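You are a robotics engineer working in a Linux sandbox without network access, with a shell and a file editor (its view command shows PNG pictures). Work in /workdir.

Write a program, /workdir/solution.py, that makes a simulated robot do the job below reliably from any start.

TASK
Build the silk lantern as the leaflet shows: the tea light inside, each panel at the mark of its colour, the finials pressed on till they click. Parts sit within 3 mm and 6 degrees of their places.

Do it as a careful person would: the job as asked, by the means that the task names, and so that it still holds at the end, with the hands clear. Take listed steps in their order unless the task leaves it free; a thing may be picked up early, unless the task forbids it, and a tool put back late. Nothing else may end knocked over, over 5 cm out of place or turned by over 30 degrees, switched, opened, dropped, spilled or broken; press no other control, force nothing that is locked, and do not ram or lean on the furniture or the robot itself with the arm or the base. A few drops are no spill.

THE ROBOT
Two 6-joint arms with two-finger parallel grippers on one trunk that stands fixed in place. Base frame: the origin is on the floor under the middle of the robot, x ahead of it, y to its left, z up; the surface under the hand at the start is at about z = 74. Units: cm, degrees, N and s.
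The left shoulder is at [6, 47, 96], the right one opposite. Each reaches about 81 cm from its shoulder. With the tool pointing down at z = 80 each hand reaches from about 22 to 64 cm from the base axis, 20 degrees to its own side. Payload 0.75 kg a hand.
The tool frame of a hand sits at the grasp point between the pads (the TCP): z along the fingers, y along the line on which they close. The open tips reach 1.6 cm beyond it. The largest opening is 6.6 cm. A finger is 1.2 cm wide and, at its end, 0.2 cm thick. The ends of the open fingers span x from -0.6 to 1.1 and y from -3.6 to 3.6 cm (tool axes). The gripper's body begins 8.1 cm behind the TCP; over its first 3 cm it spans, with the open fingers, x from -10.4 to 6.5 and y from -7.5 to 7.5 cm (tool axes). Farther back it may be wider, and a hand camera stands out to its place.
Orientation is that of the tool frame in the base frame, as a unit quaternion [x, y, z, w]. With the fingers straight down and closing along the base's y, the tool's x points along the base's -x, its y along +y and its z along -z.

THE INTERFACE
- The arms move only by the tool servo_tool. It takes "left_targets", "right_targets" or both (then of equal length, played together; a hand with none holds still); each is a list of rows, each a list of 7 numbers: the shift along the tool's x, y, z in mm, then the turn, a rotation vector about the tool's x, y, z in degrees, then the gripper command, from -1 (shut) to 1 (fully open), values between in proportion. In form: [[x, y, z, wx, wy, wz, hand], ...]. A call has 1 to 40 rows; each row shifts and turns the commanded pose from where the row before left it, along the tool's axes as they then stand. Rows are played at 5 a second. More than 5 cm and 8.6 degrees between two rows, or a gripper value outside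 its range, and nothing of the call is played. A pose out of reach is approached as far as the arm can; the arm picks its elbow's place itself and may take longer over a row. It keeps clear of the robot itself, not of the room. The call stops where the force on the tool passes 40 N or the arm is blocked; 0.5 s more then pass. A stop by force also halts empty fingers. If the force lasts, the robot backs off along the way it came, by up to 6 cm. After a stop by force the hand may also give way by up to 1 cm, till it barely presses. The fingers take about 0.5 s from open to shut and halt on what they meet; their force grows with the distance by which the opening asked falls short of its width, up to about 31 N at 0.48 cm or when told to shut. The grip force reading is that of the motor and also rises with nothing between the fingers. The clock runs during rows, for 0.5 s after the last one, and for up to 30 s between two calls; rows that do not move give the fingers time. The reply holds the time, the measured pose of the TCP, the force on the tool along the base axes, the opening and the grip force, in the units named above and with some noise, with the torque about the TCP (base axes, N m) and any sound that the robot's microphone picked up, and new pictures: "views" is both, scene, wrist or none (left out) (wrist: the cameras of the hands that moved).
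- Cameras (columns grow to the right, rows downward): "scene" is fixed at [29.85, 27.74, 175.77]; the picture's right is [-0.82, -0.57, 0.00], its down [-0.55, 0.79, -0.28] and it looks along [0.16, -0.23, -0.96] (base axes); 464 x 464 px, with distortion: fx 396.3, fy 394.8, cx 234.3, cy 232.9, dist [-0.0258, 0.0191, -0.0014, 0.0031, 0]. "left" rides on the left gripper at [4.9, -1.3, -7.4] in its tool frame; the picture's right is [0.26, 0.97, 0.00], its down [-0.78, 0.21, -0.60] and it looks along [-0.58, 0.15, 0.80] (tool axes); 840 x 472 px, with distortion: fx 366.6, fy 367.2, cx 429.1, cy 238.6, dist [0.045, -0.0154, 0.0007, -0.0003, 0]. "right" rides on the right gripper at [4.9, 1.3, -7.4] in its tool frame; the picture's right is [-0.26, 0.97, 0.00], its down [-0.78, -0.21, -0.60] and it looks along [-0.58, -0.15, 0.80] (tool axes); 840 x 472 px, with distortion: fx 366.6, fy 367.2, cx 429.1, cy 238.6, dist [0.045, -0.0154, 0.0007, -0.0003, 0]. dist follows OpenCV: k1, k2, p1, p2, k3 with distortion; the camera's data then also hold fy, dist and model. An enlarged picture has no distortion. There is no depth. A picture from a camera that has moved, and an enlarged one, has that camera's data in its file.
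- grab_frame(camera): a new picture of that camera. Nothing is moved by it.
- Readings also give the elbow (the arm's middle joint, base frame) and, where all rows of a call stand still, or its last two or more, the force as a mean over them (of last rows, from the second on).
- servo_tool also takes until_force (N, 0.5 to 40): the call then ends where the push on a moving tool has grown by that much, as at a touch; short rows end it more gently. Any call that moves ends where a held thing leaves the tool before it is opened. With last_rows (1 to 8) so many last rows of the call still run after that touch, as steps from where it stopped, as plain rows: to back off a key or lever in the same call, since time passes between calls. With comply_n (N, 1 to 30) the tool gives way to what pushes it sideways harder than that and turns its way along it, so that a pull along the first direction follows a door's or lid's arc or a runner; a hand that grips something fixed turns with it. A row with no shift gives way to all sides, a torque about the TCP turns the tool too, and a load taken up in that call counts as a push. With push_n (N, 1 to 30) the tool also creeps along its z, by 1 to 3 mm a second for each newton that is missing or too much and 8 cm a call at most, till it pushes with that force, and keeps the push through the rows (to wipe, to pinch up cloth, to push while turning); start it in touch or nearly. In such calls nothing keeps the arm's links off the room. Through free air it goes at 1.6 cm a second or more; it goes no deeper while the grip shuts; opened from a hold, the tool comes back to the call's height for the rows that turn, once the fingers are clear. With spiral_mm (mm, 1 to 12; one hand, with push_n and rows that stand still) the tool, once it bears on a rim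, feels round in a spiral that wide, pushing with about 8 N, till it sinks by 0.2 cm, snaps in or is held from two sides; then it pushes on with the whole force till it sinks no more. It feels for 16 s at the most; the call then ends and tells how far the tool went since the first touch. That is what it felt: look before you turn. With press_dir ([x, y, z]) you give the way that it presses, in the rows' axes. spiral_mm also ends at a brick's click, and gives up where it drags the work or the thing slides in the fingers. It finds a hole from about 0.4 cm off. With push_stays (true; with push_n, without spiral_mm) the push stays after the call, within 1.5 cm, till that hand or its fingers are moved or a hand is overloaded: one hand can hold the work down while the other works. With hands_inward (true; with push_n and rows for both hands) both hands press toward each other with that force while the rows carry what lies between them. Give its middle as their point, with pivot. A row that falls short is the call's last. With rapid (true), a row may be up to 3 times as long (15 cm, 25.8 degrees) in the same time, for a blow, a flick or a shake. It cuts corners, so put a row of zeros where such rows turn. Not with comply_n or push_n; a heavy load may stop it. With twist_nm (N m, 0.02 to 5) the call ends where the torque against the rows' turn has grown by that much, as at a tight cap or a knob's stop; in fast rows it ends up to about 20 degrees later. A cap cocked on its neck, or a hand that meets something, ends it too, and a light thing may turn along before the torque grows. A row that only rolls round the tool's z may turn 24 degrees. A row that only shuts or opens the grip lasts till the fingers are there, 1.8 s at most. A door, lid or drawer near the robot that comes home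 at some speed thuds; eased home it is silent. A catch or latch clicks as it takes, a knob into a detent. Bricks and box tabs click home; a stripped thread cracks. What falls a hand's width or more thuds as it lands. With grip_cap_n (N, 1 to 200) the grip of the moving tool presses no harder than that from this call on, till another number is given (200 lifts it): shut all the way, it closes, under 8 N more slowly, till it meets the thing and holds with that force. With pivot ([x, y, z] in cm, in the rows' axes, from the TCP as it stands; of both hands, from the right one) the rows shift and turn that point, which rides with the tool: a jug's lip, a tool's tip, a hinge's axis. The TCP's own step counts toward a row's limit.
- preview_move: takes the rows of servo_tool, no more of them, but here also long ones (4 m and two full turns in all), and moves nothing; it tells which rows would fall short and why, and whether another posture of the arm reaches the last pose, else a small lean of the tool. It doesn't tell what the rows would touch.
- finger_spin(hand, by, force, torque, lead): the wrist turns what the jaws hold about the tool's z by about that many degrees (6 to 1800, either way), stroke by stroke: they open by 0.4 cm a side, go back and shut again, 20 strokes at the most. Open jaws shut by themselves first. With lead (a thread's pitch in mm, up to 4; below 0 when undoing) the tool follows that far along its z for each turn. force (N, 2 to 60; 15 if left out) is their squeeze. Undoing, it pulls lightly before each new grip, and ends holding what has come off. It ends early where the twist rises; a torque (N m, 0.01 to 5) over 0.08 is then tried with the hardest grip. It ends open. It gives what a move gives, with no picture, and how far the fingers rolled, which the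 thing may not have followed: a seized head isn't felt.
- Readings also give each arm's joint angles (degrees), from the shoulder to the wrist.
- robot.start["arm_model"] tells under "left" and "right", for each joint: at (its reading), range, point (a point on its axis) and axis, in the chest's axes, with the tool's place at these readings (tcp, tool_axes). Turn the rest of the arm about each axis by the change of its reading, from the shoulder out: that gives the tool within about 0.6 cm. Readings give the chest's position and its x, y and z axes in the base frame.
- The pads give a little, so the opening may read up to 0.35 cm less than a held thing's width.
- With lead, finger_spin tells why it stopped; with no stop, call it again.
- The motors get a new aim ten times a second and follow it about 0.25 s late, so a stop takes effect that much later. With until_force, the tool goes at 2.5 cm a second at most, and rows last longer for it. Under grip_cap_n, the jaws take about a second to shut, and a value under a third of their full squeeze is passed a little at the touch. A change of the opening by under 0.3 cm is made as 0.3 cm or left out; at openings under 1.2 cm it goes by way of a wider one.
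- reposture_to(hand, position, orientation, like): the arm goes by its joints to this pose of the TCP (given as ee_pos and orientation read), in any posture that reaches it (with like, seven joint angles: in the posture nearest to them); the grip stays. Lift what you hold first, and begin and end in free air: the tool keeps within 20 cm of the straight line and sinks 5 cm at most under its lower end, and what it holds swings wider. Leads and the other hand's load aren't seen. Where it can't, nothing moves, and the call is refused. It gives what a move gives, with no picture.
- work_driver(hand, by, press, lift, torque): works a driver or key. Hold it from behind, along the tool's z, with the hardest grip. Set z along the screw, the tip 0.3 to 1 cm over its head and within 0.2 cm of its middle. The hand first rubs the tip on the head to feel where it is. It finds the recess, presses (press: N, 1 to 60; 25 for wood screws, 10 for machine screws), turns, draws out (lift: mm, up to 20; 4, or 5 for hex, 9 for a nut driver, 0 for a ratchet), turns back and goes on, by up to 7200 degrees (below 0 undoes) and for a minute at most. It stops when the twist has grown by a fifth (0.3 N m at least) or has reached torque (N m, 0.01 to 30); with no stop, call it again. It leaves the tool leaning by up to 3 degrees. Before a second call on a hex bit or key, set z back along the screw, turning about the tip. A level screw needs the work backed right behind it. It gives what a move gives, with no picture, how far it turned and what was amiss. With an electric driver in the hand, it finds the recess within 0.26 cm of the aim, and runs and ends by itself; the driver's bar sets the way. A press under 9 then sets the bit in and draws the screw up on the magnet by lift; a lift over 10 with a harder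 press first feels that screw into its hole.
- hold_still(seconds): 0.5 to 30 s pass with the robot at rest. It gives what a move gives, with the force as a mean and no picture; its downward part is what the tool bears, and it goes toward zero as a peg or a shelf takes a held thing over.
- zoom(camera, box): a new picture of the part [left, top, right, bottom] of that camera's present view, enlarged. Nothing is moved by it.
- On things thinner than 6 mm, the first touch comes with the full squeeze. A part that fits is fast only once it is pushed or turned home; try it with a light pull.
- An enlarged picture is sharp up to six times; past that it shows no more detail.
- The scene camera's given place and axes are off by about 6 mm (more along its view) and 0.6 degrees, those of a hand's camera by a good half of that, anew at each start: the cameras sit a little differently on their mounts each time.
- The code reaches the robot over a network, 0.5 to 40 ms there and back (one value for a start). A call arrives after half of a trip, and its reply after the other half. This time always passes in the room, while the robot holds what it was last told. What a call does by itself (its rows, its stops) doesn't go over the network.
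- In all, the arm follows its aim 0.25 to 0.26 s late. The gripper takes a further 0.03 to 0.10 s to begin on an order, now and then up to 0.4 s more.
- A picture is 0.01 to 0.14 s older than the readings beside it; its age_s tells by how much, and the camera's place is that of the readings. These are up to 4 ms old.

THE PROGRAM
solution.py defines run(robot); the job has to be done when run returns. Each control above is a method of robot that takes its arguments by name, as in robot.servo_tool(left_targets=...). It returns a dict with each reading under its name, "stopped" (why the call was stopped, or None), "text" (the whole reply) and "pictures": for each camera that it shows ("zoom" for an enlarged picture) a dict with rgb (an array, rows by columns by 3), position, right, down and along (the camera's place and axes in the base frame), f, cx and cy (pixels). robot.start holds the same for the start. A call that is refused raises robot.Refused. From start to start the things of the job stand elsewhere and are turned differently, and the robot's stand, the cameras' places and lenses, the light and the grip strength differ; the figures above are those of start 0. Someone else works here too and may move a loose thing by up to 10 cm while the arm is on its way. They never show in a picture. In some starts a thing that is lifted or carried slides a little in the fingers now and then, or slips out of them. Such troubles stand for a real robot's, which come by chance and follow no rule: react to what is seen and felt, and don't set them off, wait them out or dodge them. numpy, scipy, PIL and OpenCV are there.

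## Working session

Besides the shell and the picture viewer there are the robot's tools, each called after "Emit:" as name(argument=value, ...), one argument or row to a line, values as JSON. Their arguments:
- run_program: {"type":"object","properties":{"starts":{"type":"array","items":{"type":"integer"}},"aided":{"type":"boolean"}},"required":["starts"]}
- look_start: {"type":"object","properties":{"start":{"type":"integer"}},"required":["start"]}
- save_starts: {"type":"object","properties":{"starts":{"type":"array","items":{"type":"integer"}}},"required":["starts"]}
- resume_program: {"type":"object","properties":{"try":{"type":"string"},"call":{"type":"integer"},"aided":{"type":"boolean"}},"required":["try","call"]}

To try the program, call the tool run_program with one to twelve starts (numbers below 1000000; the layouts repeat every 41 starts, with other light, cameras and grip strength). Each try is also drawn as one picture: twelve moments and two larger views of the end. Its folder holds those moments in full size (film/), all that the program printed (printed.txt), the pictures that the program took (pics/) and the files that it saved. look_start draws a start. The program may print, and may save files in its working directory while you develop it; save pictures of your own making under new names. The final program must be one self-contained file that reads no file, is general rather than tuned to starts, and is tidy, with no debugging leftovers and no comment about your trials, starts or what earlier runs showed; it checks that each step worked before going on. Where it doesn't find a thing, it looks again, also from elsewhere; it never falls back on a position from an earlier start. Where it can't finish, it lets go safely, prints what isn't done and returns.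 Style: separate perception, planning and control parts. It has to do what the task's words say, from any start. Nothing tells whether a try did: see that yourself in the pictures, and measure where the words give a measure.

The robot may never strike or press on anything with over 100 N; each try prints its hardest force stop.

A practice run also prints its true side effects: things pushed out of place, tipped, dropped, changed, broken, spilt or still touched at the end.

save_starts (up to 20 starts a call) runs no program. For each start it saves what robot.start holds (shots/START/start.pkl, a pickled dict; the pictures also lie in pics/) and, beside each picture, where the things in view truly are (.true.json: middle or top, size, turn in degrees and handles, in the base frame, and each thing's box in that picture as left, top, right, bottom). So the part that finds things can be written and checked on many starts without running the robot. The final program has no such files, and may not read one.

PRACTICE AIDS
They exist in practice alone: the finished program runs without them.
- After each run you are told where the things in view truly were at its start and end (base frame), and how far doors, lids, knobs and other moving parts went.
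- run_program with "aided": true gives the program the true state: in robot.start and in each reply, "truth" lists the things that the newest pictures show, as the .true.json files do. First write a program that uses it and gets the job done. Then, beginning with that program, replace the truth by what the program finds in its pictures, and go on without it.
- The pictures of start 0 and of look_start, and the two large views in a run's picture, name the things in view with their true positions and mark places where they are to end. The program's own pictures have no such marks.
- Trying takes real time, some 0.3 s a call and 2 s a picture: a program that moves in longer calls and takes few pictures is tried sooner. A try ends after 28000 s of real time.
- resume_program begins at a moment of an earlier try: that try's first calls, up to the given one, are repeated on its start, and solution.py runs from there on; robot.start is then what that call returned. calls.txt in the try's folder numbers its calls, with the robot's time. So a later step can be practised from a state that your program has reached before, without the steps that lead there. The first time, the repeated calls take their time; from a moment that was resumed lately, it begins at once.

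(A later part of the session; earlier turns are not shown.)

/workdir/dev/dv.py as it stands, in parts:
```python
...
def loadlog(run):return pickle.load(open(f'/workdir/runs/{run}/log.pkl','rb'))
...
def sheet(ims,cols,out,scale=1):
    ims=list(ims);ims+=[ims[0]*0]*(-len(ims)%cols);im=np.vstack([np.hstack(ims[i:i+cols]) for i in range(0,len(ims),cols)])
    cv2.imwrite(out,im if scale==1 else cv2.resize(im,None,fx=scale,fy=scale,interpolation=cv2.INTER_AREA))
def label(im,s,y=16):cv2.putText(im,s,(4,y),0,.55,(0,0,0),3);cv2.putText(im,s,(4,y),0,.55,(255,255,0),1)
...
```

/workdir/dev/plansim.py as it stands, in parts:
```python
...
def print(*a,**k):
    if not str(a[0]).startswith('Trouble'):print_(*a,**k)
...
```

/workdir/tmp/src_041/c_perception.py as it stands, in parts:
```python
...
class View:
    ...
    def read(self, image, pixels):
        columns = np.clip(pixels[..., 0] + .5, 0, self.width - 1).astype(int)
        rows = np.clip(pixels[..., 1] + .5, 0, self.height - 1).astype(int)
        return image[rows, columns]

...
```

```bash
cd /workdir && cp tmp/final_042.py solution.py; for r in runs/047_*; do echo == $r; grep -E "TROUBLE|PLAN|slide|STOP|DRAW|EXC|Error" $r/notes.txt | awk '{ if($3=="PLAN"){printf "%s:%s ",$1,$4} else if($3=="slide"){printf "SLIDE%s,%s,%s ",$5,$6,$7} else {printf "!%s! ",$0} }' | cut -c1-1500; echo; tail -2 $r/printed.txt; done
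```

```text
== runs/047_start7089
SLIDE[43.23,-3.64],-173.84 !83 t212.0 TROUBLE no way to bring a tea light to its place! SLIDE[42.81,-6.84],-178.92 SLIDE[42.87,-6.,] !121 t293.7 TROUBLE no way to bring a tea light to its place! SLIDE[47.11,-7.36],168.48 !126 t306.1 TROUBLE the base is not where it was! SLIDE[46.35,-6.04],-167.95 SLIDE[42.36,-1.18],179.16 !180 t435.7 TROUBLE no way to bring a tea light to its place! SLIDE[45.93,-5.62],-173.65 SLIDE[46.41,-5.49],-167.87 211:tea 233:tea SLIDE[42.19,-4.86],179.71 294:post 353:post 401:post 447:post !516 t926.1 DRAW yellow panel [-8.93  1.13 -0.  ]! SLIDE[42.92,0.27],166.67 550:blue 601:black 679:red !746 t1262.5 DRAW yellow panel [ 8.96 -1.05  0.  ]! 762:yellow 827:top 924:finial 1001:finial 1044:finial 1149:finial 

The lantern is built.
calls 1254 pictures 262 t 1979.0 real 2547 s, in calls 2316 s
== runs/047_start7130
SLIDE[43.35,-3.86],-172.06 !73 t202.5 TROUBLE no way to bring a tea light to its place! SLIDE[43.13,-6.48],-177.3 SLIDE[43.07,-7.39],-173.32 104:tea 126:tea 147:tea 187:post 247:post 295:post 341:post !419 t749.6 DRAW yellow panel [-8.93  1.12 -0.  ]! SLIDE[43.67,1.07],173.13 SLIDE[43.69,-1.07],167.42 467:blue 546:black 702:red !795 t1247.0 DRAW yellow panel [ 8.75 -1.04  0.  ]! 812:yellow 1009:top 1128:finial 1187:finial 1233:finial 1273:finial 

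The lantern is built.
calls 1323 pictures 257 t 2020.1 real 2532 s, in calls 2310 s
== runs/047_start7171
SLIDE[42.25,-3.82],89.78 SLIDE[41.11,-0.2,] !94 t258.3 TROUBLE no way to bring a tea light to its place! SLIDE[40.99,0.38],71.68 SLIDE[43.18,-5.02],90.86 !134 t349.3 TROUBLE no way to bring a tea light to its place! SLIDE[43.28,-7.97],98.76 SLIDE[42.43,-8.85],96.19 166:tea 188:tea 209:tea SLIDE[42.53,-3.78],83.37 SLIDE[42.34,-1.52],85.85 280:post 334:post 379:post 424:post !465 t895.9 DRAW yellow panel [-8.93  1.14 -0.  ]! SLIDE[42.67,0.51],84.1 496:blue 574:black 630:red !691 t1222.5 DRAW yellow panel [ 8.91 -1.16  0.  ]! 706:yellow 756:top 843:finial 915:finial 959:finial 1042:finial !1093 t1812.1 STOPPED stopped in row 3 (right hand): it sank and bears again, or is held from two sides; the commanded pose is now the measured one! 

The lantern is built.
calls 1118 pictures 241 t 1866.5 real 2315 s, in calls 2101 s
== runs/047_start8003
SLIDE[36.78,-0.96],-4.85 SLIDE[32.64,0.87],-4.6 71:tea !84 t201.9 TROUBLE forced! !103 t249.5 TROUBLE no way to bring a tea light to its place! SLIDE[32.37,-3.44],-2.21 120:tea 165:post !174 t372.2 TROUBLE forced! !192 t414.6 TROUBLE no way to bring a post to its place! SLIDE[36.96,-1.54],-14.6 210:post 277:post 352:post 403:post SLIDE[33.35,-0.63],-15.41 482:yellow !493 t847.8 TROUBLE forced! !509 t877.4 TROUBLE no way to bring a yellow panel to its place! SLIDE[38.5,0.81],-6.68 526:yellow 579:red 636:black !648 t1085.9 TROUBLE forced! !664 t1122.4 TROUBLE no way to bring a black panel to its place! SLIDE[33.08,1.49],-10.91 681:red 852:black !858 t1388.8 TROUBLE the black panel is not where it was! 908:blue !914 t1511.4 TROUBLE the blue panel is not where it was! 952:blue !964 t1625.4 TROUBLE the fingers missed the blue panel! 1017:blue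 !1031 t1789.6 TROUBLE the fingers missed the blue panel! 1082:blue !1087 t1924.4 TROUBLE the blue panel is not where it was! 1112:black !1119 t1989.8 TROUBLE the black panel is not where it was! 1132:black !1138 t2033.9 TROUBLE the black panel is not where it was! 1187:blue !1195 t2157.5 TROUBLE the blue panel is not where it was! 1244:blue !1259 t2296.0 TROUBLE the fingers missed the blue panel! 1309:blue !1319 t2425.8 TROUBLE the fingers missed the blue panel! 1364:blue !1374 t2553.6 TROUBLE the fingers missed the blue panel! 1418:blue !1429 t2675.3 TROUBLE the fingers missed the blue panel! 1474:blue !1488 t2813.9 TROUBLE the fingers misse

The lantern is built.
calls 2145 pictures 489 t 3894.7 real 3940 s, in calls 3443 s
== runs/047_start8019
SLIDE[39.21,5.33],-87.88 65:tea !75 t192.5 TROUBLE forced! !91 t227.9 TROUBLE no way to bring a tea light to its place! SLIDE[37.75,10.61],-90.0 SLIDE[37.91,8.46],-91.54 121:tea SLIDE[38.03,5.48],-96.77 183:post !194 t422.2 TROUBLE forced! !213 t470.5 TROUBLE no way to bring a post to its place! SLIDE[41.47,4.44],-90.99 SLIDE[41.35,4.25],-87.64 245:post 266:post 320:post 398:post 476:post SLIDE[38.72,8.56],-90.66 562:yellow !572 t1063.2 TROUBLE forced! !590 t1095.7 TROUBLE no way to bring a yellow panel to its place! SLIDE[40.31,13.47],-83.15 607:yellow !612 t1141.0 TROUBLE the yellow panel is not where it was! 624:yellow 702:red 767:black !780 t1365.2 TROUBLE forced! !795 t1397.4 TROUBLE no way to bring a black panel to its place! SLIDE[37.59,6.29],-92.08 811:black !816 t1445.7 TROUBLE the black panel is not where it was! 853:blue !968 t1704.4 TROUBLE the panel is not to be found! !1004 t1785.5 TROUBLE the panel is not to be found! !1040 t1865.3 TROUBLE the panel is not to be found! !1076 t1941.0 TROUBLE the panel is not to be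 found! !1122 t2051.4 TROUBLE the panel is not to be found! !1165 t2147.3 TROUBLE the panel is not to be found! !1208 t2239.6 TROUBLE the panel is not to be found! !1251 t2330.8 TROUBLE the panel is not to be found! !1294 t2421.8 TROUBLE the panel is not to be found! !1337 t2512.1 TROUBLE the panel is not to be found! !1380 t2602.9 TROUBLE the panel is not to be found! !1424 t2698.3 TROUBLE the panel is not to be found! !1473 t2807.6 TROUBLE the panel i

Not done: black panel (not in place), top frame (not in place), finial (not in place), finial (not in place), finial (not in place), finial (not in place)
calls 1561 pictures 387 t 3021.1 real 2826 s, in calls 2404 s
== runs/047_start8032
SLIDE[42.66,-3.69],90.65 SLIDE[41.42,-0.47],71.85 !101 t267.8 TROUBLE no way to bring a tea light to its place! SLIDE[43.6,-6.79],92.96 116:tea !127 t316.5 TROUBLE forced! !144 t360.3 TROUBLE no way to bring a tea light to its place! SLIDE[44.88,-3.9,] !168 t421.3 TROUBLE no way to bring a tea light to its place! SLIDE[42.4,-2.92],88.41 SLIDE[42.79,-7.29],92.68 201:tea 222:tea 244:tea SLIDE[42.76,-1.29],81.55 SLIDE[43.17,-4.94],98.18 314:post !325 t702.2 TROUBLE forced! !343 t748.9 TROUBLE no way to bring a post to its place! SLIDE[43.6,0.18],88.24 359:post 414:post 456:post 501:post !552 t1062.3 DRAW yellow panel [-8.92  1.18 -0.  ]! SLIDE[42.25,0.77],79.44 585:blue !596 t1156.0 TROUBLE forced! !612 t1192.5 TROUBLE no way to bring a blue panel to its place! SLIDE[44.12,-0.02],83.58 SLIDE[45.5,-0.,] !651 t1294.7 TROUBLE no way to bring a blue panel to its place! SLIDE[42.66,-0.33],86.14 SLIDE[42.62,0.77],82.72 681:blue !686 t1365.0 TROUBLE the blue panel is not where it was! 699:blue !713 t1429.4 TROUBLE the base is not where it was! !715 t1435.5 STOPPED stopped in row 10 (left hand): the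 force on the tool passed its limit at 40 N (the readings are from after the stop); the commanded pose is now the measured one! !731 t1465.2 TROUBLE no way to bring a blue panel to its place! !734 t1473.0 TROUBLE no way to bring a blue panel to its place! !737 t1484.0 TROUBLE no way to bring a blue panel to its place! !740 t1490.2 TROUBLE no way to bring a blue panel to its place! !743 t1497.

Not done: yellow panel (not in place), red panel (not in place), black panel (not in place), blue panel (not in place), top frame (not in place), finial (not in place), finial (not in place), finial (not in place), finial (not in place)
calls 763 pictures 170 t 1552.2 real 1699 s, in calls 1505 s
```

View /workdir/runs/047_start8032/film.png

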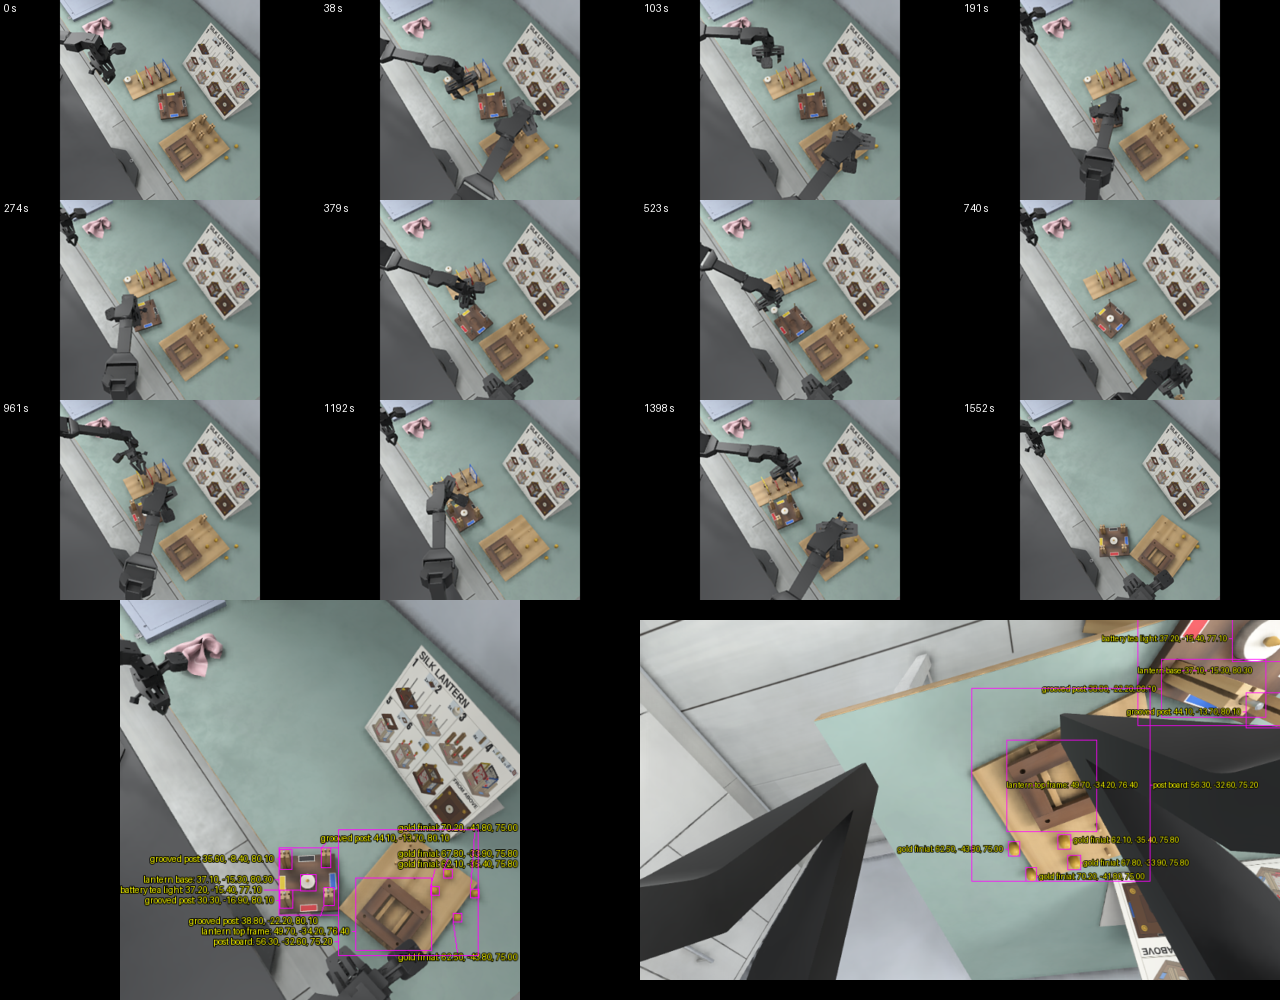

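```bash
cd /workdir && awk '$1>=596 && $1<=731' runs/047_start8032/notes.txt | grep -v CHECKPOINT | cut -c1-170 | head -120
```

```text
596 t1156.0 TROUBLE forced
598 t1158.5   fit blue panel m 0.73 seen 483 like 0.86 sur 0 [ 0.1  0.9  0.   0.9 -0.1  0.2]
600 t1160.9 reach [ -3.6   2.3 -17. ] [2.6 0.7 7.8]
601 t1161.8 reach [ -3.9   2.4 -16.3] [ 7.8  0.5 16.2]
607 t1179.1 LAG [ 0.26 -1.04  1.62  0.02 -1.36 -0.06] [ 0.  0.  0. -0.  0.  0.] [ 0.   0.8 -3.6]
608 t1179.8   fit base m 0.84 seen 2000 like 0.85 sur 3 [ 0.1 -0.6 -0.6  0.2 -0.  -0. ]
608 t1179.8   fit tea light m 0.96 seen 165 like 0.91 sur 8 [ 0.4 -0.4 -0.1  0.1  0.1 -0. ]
608 t1179.8   fit post m 0.92 seen 723 like 0.82 sur 10 [-0.3  0.5 -0.3  0.  -0.1 -0.3]
608 t1179.8   fit post m 0.84 seen 471 like 0.53 sur 0 [ 0.   0.1 -0.5 -0.   0.  -0.1]
608 t1179.8   fit post m 0.87 seen 375 like 0.51 sur 1 [-0.  -0.   0.1 -0.1  0.1  0. ]
608 t1179.8   fit post m 0.81 seen 652 like 0.67 sur 27 [ 0.1 -0.3 -0.2  0.2  0.   1.6]
610 t1186.5 LAG [ 0.72  0.49  0.91  0.09 -1.26  1.13] [ 0. -0.  0. -0.  0.  0.] [ 5.2 -0.4  2.2]
612 t1192.5   fit base m 0.86 seen 2075 like 0.95 sur 2 [ 0.4  1.   0.7  0.1  0.1 -0.1]
612 t1192.5   fit tea light m 0.97 seen 174 like 0.93 sur 11 [ 0.1 -0.3  1.3  0.1  0.   0. ]
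612 t1192.5   fit post m 0.92 seen 714 like 0.66 sur 4 [-0.  -0.1 -0.2 -0.2 -0.1 -0.1]
612 t1192.5   fit post m 0.96 seen 409 like 0.85 sur 0 [ 0.1  0.   0.  -0.1 -0.   0. ]
612 t1192.5   fit post m 0.83 seen 496 like 0.49 sur 1 [-0.1 -0.1 -0.2 -0.1  0.   0.2]
612 t1192.5   fit post m 0.94 seen 774 like 0.93 sur 1 [-0.2 -0.1 -0.1 -0.   0.2  0.5]
612 t1192.5 TROUBLE no way to bring a blue panel to its place
612 t1192.5 slide left [44.12 -0.02] 83.58 26.65
616 t1208.8   fit base m 0.86 seen 1273 like 0.64 sur 2 [-0.8 -0.4 -0.2  0.  -0.1  0. ]
616 t1208.8 drift [-0.02 -0.01 -0.  ] [ 0. -0.  0.]
618 t1211.0   fit base m 0.84 seen 1568 like 0.68 sur 0 [-0.  -0.  -0.1 -0.   0.   0.1]
618 t1211.0 drift [-0.03 -0.01 -0.  ] [ 0. -0.  0.]
619 t1212.3 reach [-4.4 -0.8 -8.8] [ 1.4 -2.5  2.6]
620 t1213.3 reach [-3.8 -1.4 -3.2] [ 0.7 -1.2  1.5]
621 t1214.3 reach [-0.5 -0.8  0.1] [ 2.6 -2.5  3.5]
622 t1215.4 gap 0.53
628 t1229.7   fit base m 0.84 seen 1529 like 0.51 sur 1 [-3.1 -2.3 -0.3  0.1 -0.1 -4.2]
628 t1229.7 slid [-0.33 -0.25 -0.    0.   -0.   -0.07]
628 t1229.7 slide right [45.5 -0. ] 85.18 23.94
632 t1246.1   fit base m 0.84 seen 1769 like 0.76 sur 0 [ 0.2  0.5  0.1  0.1  0.1 -0.1]
632 t1246.1 drift [ 0.01  0.01 -0.  ] [ 0.  0. -0.]
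634 t1248.5   fit base m 0.85 seen 1725 like 0.82 sur 0 [ 0.   0.2  0.1  0.   0.  -0. ]
634 t1248.5 drift [ 0.02  0.02 -0.  ] [ 0.  0. -0.]
635 t1249.9 reach [ -9.2   1.6 -12.5] [0.9 1.  2.4]
636 t1250.8 reach [-4.4  2.9 -0.5] [4.4 3.  1.9]
637 t1251.9 gap 0.53
643 t1266.4   fit base m 0.77 seen 1870 like 0.71 sur 5 [  1.9 -10.   -0.3   0.    0.    6.6]
643 t1266.4 slid [ 0.17 -0.99 -0.    0.    0.    0.12]
647 t1280.4   fit base m 0.86 seen 2083 like 0.78 sur 1 [ 0.3  0.6 -0.1  0.2 -0.  -0. ]
647 t1280.4   fit tea light m 0.98 seen 177 like 0.93 sur 5 [-0.2  0.3  0.1 -0.2 -0.1  0. ]
647 t1280.4   fit post m 0.91 seen 565 like 0.91 sur 5 [-0.2  0.1 -0.4 -0.  -0.  -0.4]
647 t1280.4   fit post m 0.86 seen 668 like 0.84 sur 20 [ 0.2 -0.6 -0.5  0.2 -0.1  0.1]
647 t1280.4   fit post m 0.89 seen 588 like 0.86 sur 8 [-0.1 -0.3 -0.3  0.  -0.1 -0.5]
647 t1280.4   fit post m 0.91 seen 473 like 0.95 sur 19 [ 0.4  0.   0.  -0.1  0.2 -1.1]
651 t1294.7   fit base m 0.87 seen 1937 like 0.94 sur 0 [ 0.2  0.3  0.1  0.   0.  -0. ]
651 t1294.7   fit tea light m 0.97 seen 201 like 0.93 sur 5 [-0.2  0.3 -0.2 -0.2 -0.1  0. ]
651 t1294.7   fit post m 0.90 seen 462 like 0.52 sur 3 [-0.3 -0.4  0.9 -0.3  0.5  0.1]
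651 t1294.7   fit post m 0.84 seen 556 like 0.67 sur 7 [-0.2 -0.1 -0.3  0.  -0.1 -0.4]
651 t1294.7   fit post m 0.84 seen 457 like 0.70 sur 1 [ 0.5 -0.2  0.3 -0.  -0.3 -0.3]
651 t1294.7 TROUBLE no way to bring a blue panel to its place
651 t1294.7 slide right [42.66 -0.33] 86.14 39.47
654 t1304.5   fit base m 0.90 seen 617 like 0.60 sur 1 [ 0.1  0.7 -0.5 -0.   0.1  0. ]
654 t1304.5 drift [ 0.    0.02 -0.  ] [-0.  0.  0.]
656 t1307.1   fit base m 0.90 seen 716 like 0.61 sur 1 [ 0.5  0.1  0.1 -0.  -0.  -0. ]
656 t1307.1 drift [ 0.01  0.02 -0.  ] [-0.  0. -0.]
657 t1308.4 reach [ -5.5  -1.7 -12.7] [0.9 1.2 3.2]
658 t1309.3 reach [-3.8  0.3 -4.8] [3.  2.2 2.7]
659 t1310.2 reach [-2.3  0.7  0.7] [2.4 1.9 3.1]
660 t1311.4 gap 0.54
666 t1325.7   fit base m 0.90 seen 965 like 0.73 sur 1 [ 3.3  0.6  0.3 -0.  -0.   0.1]
666 t1325.7 slid [ 0.32  0.06  0.   -0.    0.    0.  ]
666 t1325.7 slide right [42.62  0.77] 82.72 35.18
669 t1333.7   fit base m 0.83 seen 1263 like 0.72 sur 1 [0.2 0.9 0.1 0.2 0.  0. ]
669 t1333.7 drift [0.01 0.02 0.  ] [0. 0. 0.]
671 t1336.2   fit base m 0.82 seen 1522 like 0.72 sur 0 [-0.1  0.1  0.1 -0.   0.   0. ]
671 t1336.2 drift [0.01 0.02 0.  ] [0. 0. 0.]
672 t1337.7 reach [-2.2 -0.6 -7.3] [0.9 1.9 2.6]
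673 t1338.6 reach [-1.4  0.4 -3.5] [1.  2.2 3.3]
674 t1339.5 reach [-0.7  0.8 -0.3] [1.3 2.1 2.2]
675 t1340.7 gap 0.53
681 t1355.0   fit base m 0.84 seen 1249 like 0.71 sur 0 [-0.1 -1.4  0.   0.1 -0.  -2.7]
681 t1355.0 slid [-0.   -0.16  0.    0.   -0.   -0.05]
681 t1355.0 PLAN blue panel [59.51 15.87 79.35] left tilt 30.0 [1.68 0.   8.89] 0 3.33
684 t1362.8   fit blue panel m 0.28 seen 843 like 0.73 sur 5 [-4.5  0.9 -1.3  0.1  0.4 -1.8]
686 t1365.0 TROUBLE the blue panel is not where it was
688 t1374.9 LAG [-0.94  0.9  -1.29 -0.07  0.91 -0.79] [ 0.  0.  0.  0. -0. -0.] [5.7 0.9 2.3]
695 t1390.2 LAG [-0.02  0.57 -1.2  -0.13  1.01  0.68] [ 0.  0.  0.  0.  0. -0.] [-4.9 -3.3 -0.5]
699 t1395.2 search 0 [] []
699 t1395.2 PLAN blue panel [58.75 16.25 79.31] left tilt -30.0 [-2.17  0.    9.19] 0 4.74
702 t1407.3 LAG [-0.72  0.99 -1.87 -0.12  1.09 -0.69] [ 0. -0.  0.  0.  0. -0.] [-2.8  1.   1. ]
703 t1408.0   fit blue panel m 0.69 seen 872 like 0.83 sur 10 [-1.5 -3.   1.5 -0.2  0.7  0.1]
703 t1408.0 drift [-0.01 -0.08  0.03] [-0.1  0.4  0. ]
704 t1410.1 LAG [ 0.12  0.51 -1.51 -0.13  1.1  -0.34] [ 0.  0.  0. -0.  0.  0.] [-16.    6.1  -1.4]
705 t1410.8   fit blue panel m 0.71 seen 939 like 0.80 sur 1 [-0.2 -0.8 -0.1 -0.1  0.1 -0.1]
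705 t1410.8 drift [-0.01 -0.1   0.03] [-0.1  0.4  0. ]
706 t1412.1 LAG [-0.34  0.57 -2.07  0.13  1.5  -0.23] [ 0.    0.2   0.   -0.05  0.    0.  ] [-5.8  2.2  2.3]
706 t1412.1 reach [-1.  -3.  -0.2] [-5.8  2.2  2.3]
707 t1413.2 gap 0.2
707 t1413.2 held [-3.8  0.1  0.2 -0.2 -0.   0.8]
708 t1414.9 watch [ 47.05 -11.96  93.25] [-0.39  0.7  -0.59]
711 t1427.9 LAG [ 0.31 -0.63  1.99  0.26 -2.   -1.83] [ 0. -0.  0.  0.  0. -0.] [ 2.9 -9.3  6.3]
713 t1429.4   fit base m 0.12 seen 1359 like 0.29 sur 6 [-0.8 -0.7  0.8 -0.2  0.2 -0.5]
713 t1429.4   fit post m 0.26 seen 849 like 0.31 sur 3 [ 0.1  0.6  0.8 -0.3  0.3 -0.3]
713 t1429.4   fit post m 0.09 seen 991 like 0.03 sur 0 [-0.   0.2  0.4 -0.  -0.2  0. ]
713 t1429.4   fit blue panel m 0.39 seen 913 like 0.73 sur 112 [-22.5   8.   -2.2   4.4   7.6  -6.6]
713 t1429.4   fit base m 0.16 seen 564 like 0.39 sur 1 [ 0.   0.2 -0.1 -0.1  0.1 -0.5]
713 t1429.4   fit post m 0.53 seen 234 like 0.43 sur 59 [-4.   5.  -4.1  1.6 -1.6  0.7]
713 t1429.4   fit blue panel m 0.19 seen 613 like 0.19 sur 4 [ 0.5  2.2 -0.3  1.9  0.2 -0.3]
713 t1429.4 TROUBLE the base is not where it was
715 t1435.5 STOPPED stopped in row 10 (left hand): the force on the tool passed its limit at 40 N (the readings are from after the stop); the commanded pose is now the me
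720 t1446.6 LAG [-2.46 -1.18  4.79 -1.36 -3.24 -2.  ] [-0.  0.  0.  0.  0. -0.] [8.  9.6 1.1]
722 t1448.0 TEXT heard: thud
722 t1448.0 search 0 ['base'] [[ 43.   1.  80.] [ 42. -13.  80.]]
723 t1450.4 TEXT heard: thud, thud, thud
724 t1452.6 LAG [ 0.71  0.38 -1.45 -0.35  0.25  0.68] [ 0.  0.  0. -0.  0.  0.] [-9.1 -9.4 -2.5]
728 t1457.9 search 1 [] []
731 t1465.2   fit base m 0.86 seen 2274 like 0.86 sur 1 [-0.6  0.6 -0.4  0.1 -0.   0. ]
731 t1465.2   fit tea light m 0.94 seen 183 like 0.93 sur 9 [ 0.5 -0.1  0.7  0.1  0.2  0. ]
731 t1465.2   fit post m 0.88 seen 431 like 0.78 sur 19 [ 0.5 -0.1 -0.3 -0.1  0.2 -0.3]
731 t1465.2   fit post m 0.92 seen 688 like 0.87 sur 3 [-0.  -0.3 -0.6  0.  -0.1  0.3]
731 t1465.2   fit post m 0.91 seen 412 like 0.93 sur 7 [-0.1  0.1 -0.4  0.   0.2  0.5]
731 t1465.2   fit post m 0.90 seen 724 like 0.74 sur 6 [-0.3 -0.4  0.2 -0.1  0.1 -1. ]
731 t1465.2 TROUBLE no way to bring a blue panel to its place
```

```bash
cd /workdir && ls runs/047_start8032/raw_0{59,60,68,69,70,71,72}* | xargs -n1 basename | tr '\n' ' '; python - <<'E'
exec(open('/workdir/dev/dv.py').read())
L=loadlog('047_start8032');ims=[]
for i in range(596,724):
    name,kw,d=L[i]
    if i>=705 and i<=722:print(i,name,[ (k,len(v)) for k,v in kw.items() if 'targets' in k],d['t'],d['left_ee_pos'],d['left_wrist_force'],d['left_finger_gap'],d['right_ee_pos'],d['right_wrist_force'],[(t['name'][:9],t['centre'],t['tilt']) for t in d.get('truth',[]) if 'blue' in t['name'] or 'base' in t['name'] or 'panel board' in t['name']])
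    for c,p in d['pictures'].items():
        if i in (598,608,684,703,705,712,713,714,718,719):im=cv2.imread(p['file']);label(im,f'{i} {c}');ims.append(im)
sheet(ims[:8],2,'tmp/a.png',.8)
E
```

```text
raw_0590_left.png raw_0598_left.png raw_0608_left.png raw_0681_right.png raw_0684_left.png raw_0690_left.png raw_0693_left.png raw_0696_right.png raw_0699_right.png raw_0703_left.png raw_0705_left.png raw_0712_right.png raw_0713_left.png raw_0717_right.png raw_0722_right.png raw_0725_right.png raw_0728_right.png 705 servo_tool [('left_targets', 1)] 1410.8 [58.81, 17.57, 84.45] [-15.1, 5.9, 0.7] 2.38 [51.95, -27.62, 100.87] [-2.8, -1.7, -0.7] [('lantern b', [42.4, 0.8, 80.3], 0), ('blue silk', [58.5, 16.2, 79.3], 4), ('panel boa', [47.4, 17.9, 75.3], 0)]
706 servo_tool [('left_targets', 3)] 1412.1 [58.74, 18.02, 82.73] [-5.8, 2.2, 2.3] 2.38 [51.95, -27.62, 100.86] [-2.9, -1.2, -0.2] [('lantern b', [42.4, 0.8, 80.3], 0), ('blue silk', [58.5, 16.2, 79.3], 4), ('panel boa', [47.4, 17.9, 75.3], 0)]
707 servo_tool [('left_targets', 2)] 1413.2 [58.65, 18.06, 82.54] [-12.3, 4.1, 1.1] 0.2 [51.96, -27.63, 100.86] [-2.9, -1.8, -0.6] [('lantern b', [42.4, 0.8, 80.3], 0), ('blue silk', [58.5, 16.2, 79.3], 3), ('panel boa', [47.4, 17.9, 75.3], 0)]
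708 servo_tool [('left_targets', 6)] 1414.9 [58.81, 18.34, 84.51] [-0.9, 1.3, -6.3] 0.2 [51.96, -27.63, 100.85] [-2.7, -1.0, -0.3] [('lantern b', [42.4, 0.8, 80.3], 0), ('blue silk', [58.7, 16.6, 81.3], 2), ('panel boa', [47.7, 18.0, 76.9], 2)]
709 servo_tool [('right_targets', 2)] 1416.1 [58.85, 18.33, 84.6] [0.5, -0.7, -5.6] 0.2 [51.97, -27.63, 100.84] [-1.9, -1.0, 0.3] [('lantern b', [42.4, 0.8, 80.3], 0), ('blue silk', [58.8, 16.6, 81.3], 2), ('panel boa', [47.8, 18.0, 77.0], 2)]
710 servo_tool [('right_targets', 12)] 1419.1 [58.91, 18.31, 84.76] [2.5, -1.6, -5.5] 0.2 [47.14, -11.81, 93.65] [-9.7, -4.0, 1.3] [('lantern b', [42.4, 0.8, 80.3], 0), ('blue silk', [58.8, 16.6, 81.5], 2), ('panel boa', [47.9, 18.0, 77.1], 2)]
711 servo_tool [('left_targets', 39)] 1427.9 [38.83, -5.25, 97.91] [2.9, -9.3, 6.3] 0.46 [47.19, -11.75, 93.67] [-6.0, -2.3, 0.5] [('lantern b', [35.3, -17.8, 80.9], 5), ('blue silk', [40.4, -4.1, 92.3], 16), ('panel boa', [34.9, -13.5, 88.4], 15)]
712 servo_tool [('right_targets', 1)] 1428.6 [38.83, -5.26, 97.9] [3.9, -8.4, 4.3] 0.46 [47.19, -11.75, 93.67] [-5.1, -0.7, 0.7] [('lantern b', [35.3, -17.8, 80.9], 5), ('blue silk', [40.4, -4.1, 92.3], 16), ('panel boa', [34.9, -13.5, 88.3], 15)]
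713 servo_tool [('left_targets', 1)] 1429.4 [38.83, -5.26, 97.9] [2.3, -6.9, 2.9] 0.46 [47.19, -11.75, 93.66] [-4.9, -2.0, 1.8] [('lantern b', [35.3, -17.8, 80.9], 5), ('blue silk', [40.4, -4.1, 92.3], 16), ('panel boa', [34.9, -13.5, 88.3], 15)]
714 servo_tool [('right_targets', 2)] 1432.9 [38.79, -5.26, 97.89] [2.4, -5.0, 3.0] 0.45 [47.2, -11.74, 93.65] [-4.0, -2.1, 0.3] [('lantern b', [35.3, -17.8, 80.9], 5), ('blue silk', [40.3, -4.2, 92.2], 16), ('panel boa', [34.8, -13.6, 88.3], 15)]
715 servo_tool [('left_targets', 23)] 1435.5 [41.35, 8.47, 101.17] [-5.8, 8.0, -5.6] 0.2 [45.28, -8.83, 94.36] [-2.0, -0.3, -0.5] [('lantern b', [37.1, -15.3, 80.3], 0), ('blue silk', [41.4, 9.7, 95.6], 28), ('panel boa', [36.7, -0.1, 90.7], 28)]
716 reposture_to [] 1436.2 [41.39, 8.45, 100.59] [2.0, -2.1, 0.7] 0.2 [45.36, -8.92, 94.38] [-1.9, -1.6, -0.3] [('lantern b', [37.1, -15.3, 80.3], 0), ('blue silk', [41.4, 9.8, 95.1], 28), ('panel boa', [36.7, 0.0, 89.9], 27)]
717 servo_tool [('right_targets', 1)] 1436.9 [41.39, 8.46, 100.56] [1.2, -1.6, 0.9] 0.2 [45.37, -8.92, 94.38] [-2.1, -0.8, -0.4] [('lantern b', [37.1, -15.3, 80.3], 0), ('blue silk', [41.4, 9.8, 95.1], 28), ('panel boa', [36.7, 0.0, 89.9], 26)]
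718 servo_tool [('right_targets', 2)] 1438.2 [41.38, 8.46, 100.52] [0.7, -0.3, 0.4] 0.2 [45.37, -8.93, 94.39] [-2.1, -0.5, -0.3] [('lantern b', [37.1, -15.3, 80.3], 0), ('blue silk', [41.4, 9.8, 95.0], 28), ('panel boa', [36.7, 0.0, 89.8], 25)]
719 servo_tool [('left_targets', 18)] 1442.4 [30.69, 45.28, 101.98] [5.4, -0.6, -1.5] 0.2 [45.39, -8.95, 94.4] [-1.5, -0.7, 0.7] [('lantern b', [37.1, -15.3, 80.3], 0), ('blue silk', [29.1, 44.8, 97.0], 45), ('panel boa', [25.3, 33.9, 93.3], 40)]
720 servo_tool [('right_targets', 18)] 1446.6 [30.58, 45.32, 101.93] [4.4, -1.0, -2.0] 0.2 [40.26, -1.56, 95.46] [8.0, 9.6, 1.1] [('lantern b', [37.1, -15.3, 80.3], 0), ('blue silk', [29.0, 44.8, 97.0], 45), ('panel boa', [25.2, 34.0, 93.1], 39)]
721 reposture_to [] 1447.3 [30.57, 45.32, 101.93] [3.4, 0.2, -3.0] 0.2 [40.18, -1.62, 95.19] [-0.5, -1.3, 1.6] [('lantern b', [37.1, -15.3, 80.3], 0), ('blue silk', [29.0, 44.8, 97.0], 45), ('panel boa', [25.1, 34.0, 93.1], 39)]
722 servo_tool [('right_targets', 1)] 1448.0 [30.56, 45.32, 101.92] [3.4, -1.4, -3.0] 0.2 [40.17, -1.63, 95.15] [-0.2, -0.1, 2.0] [('lantern b', [37.1, -15.3, 80.3], 0), ('blue silk', [29.0, 44.8, 97.0], 45), ('panel boa', [25.1, 34.0, 93.1], 39)]
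```

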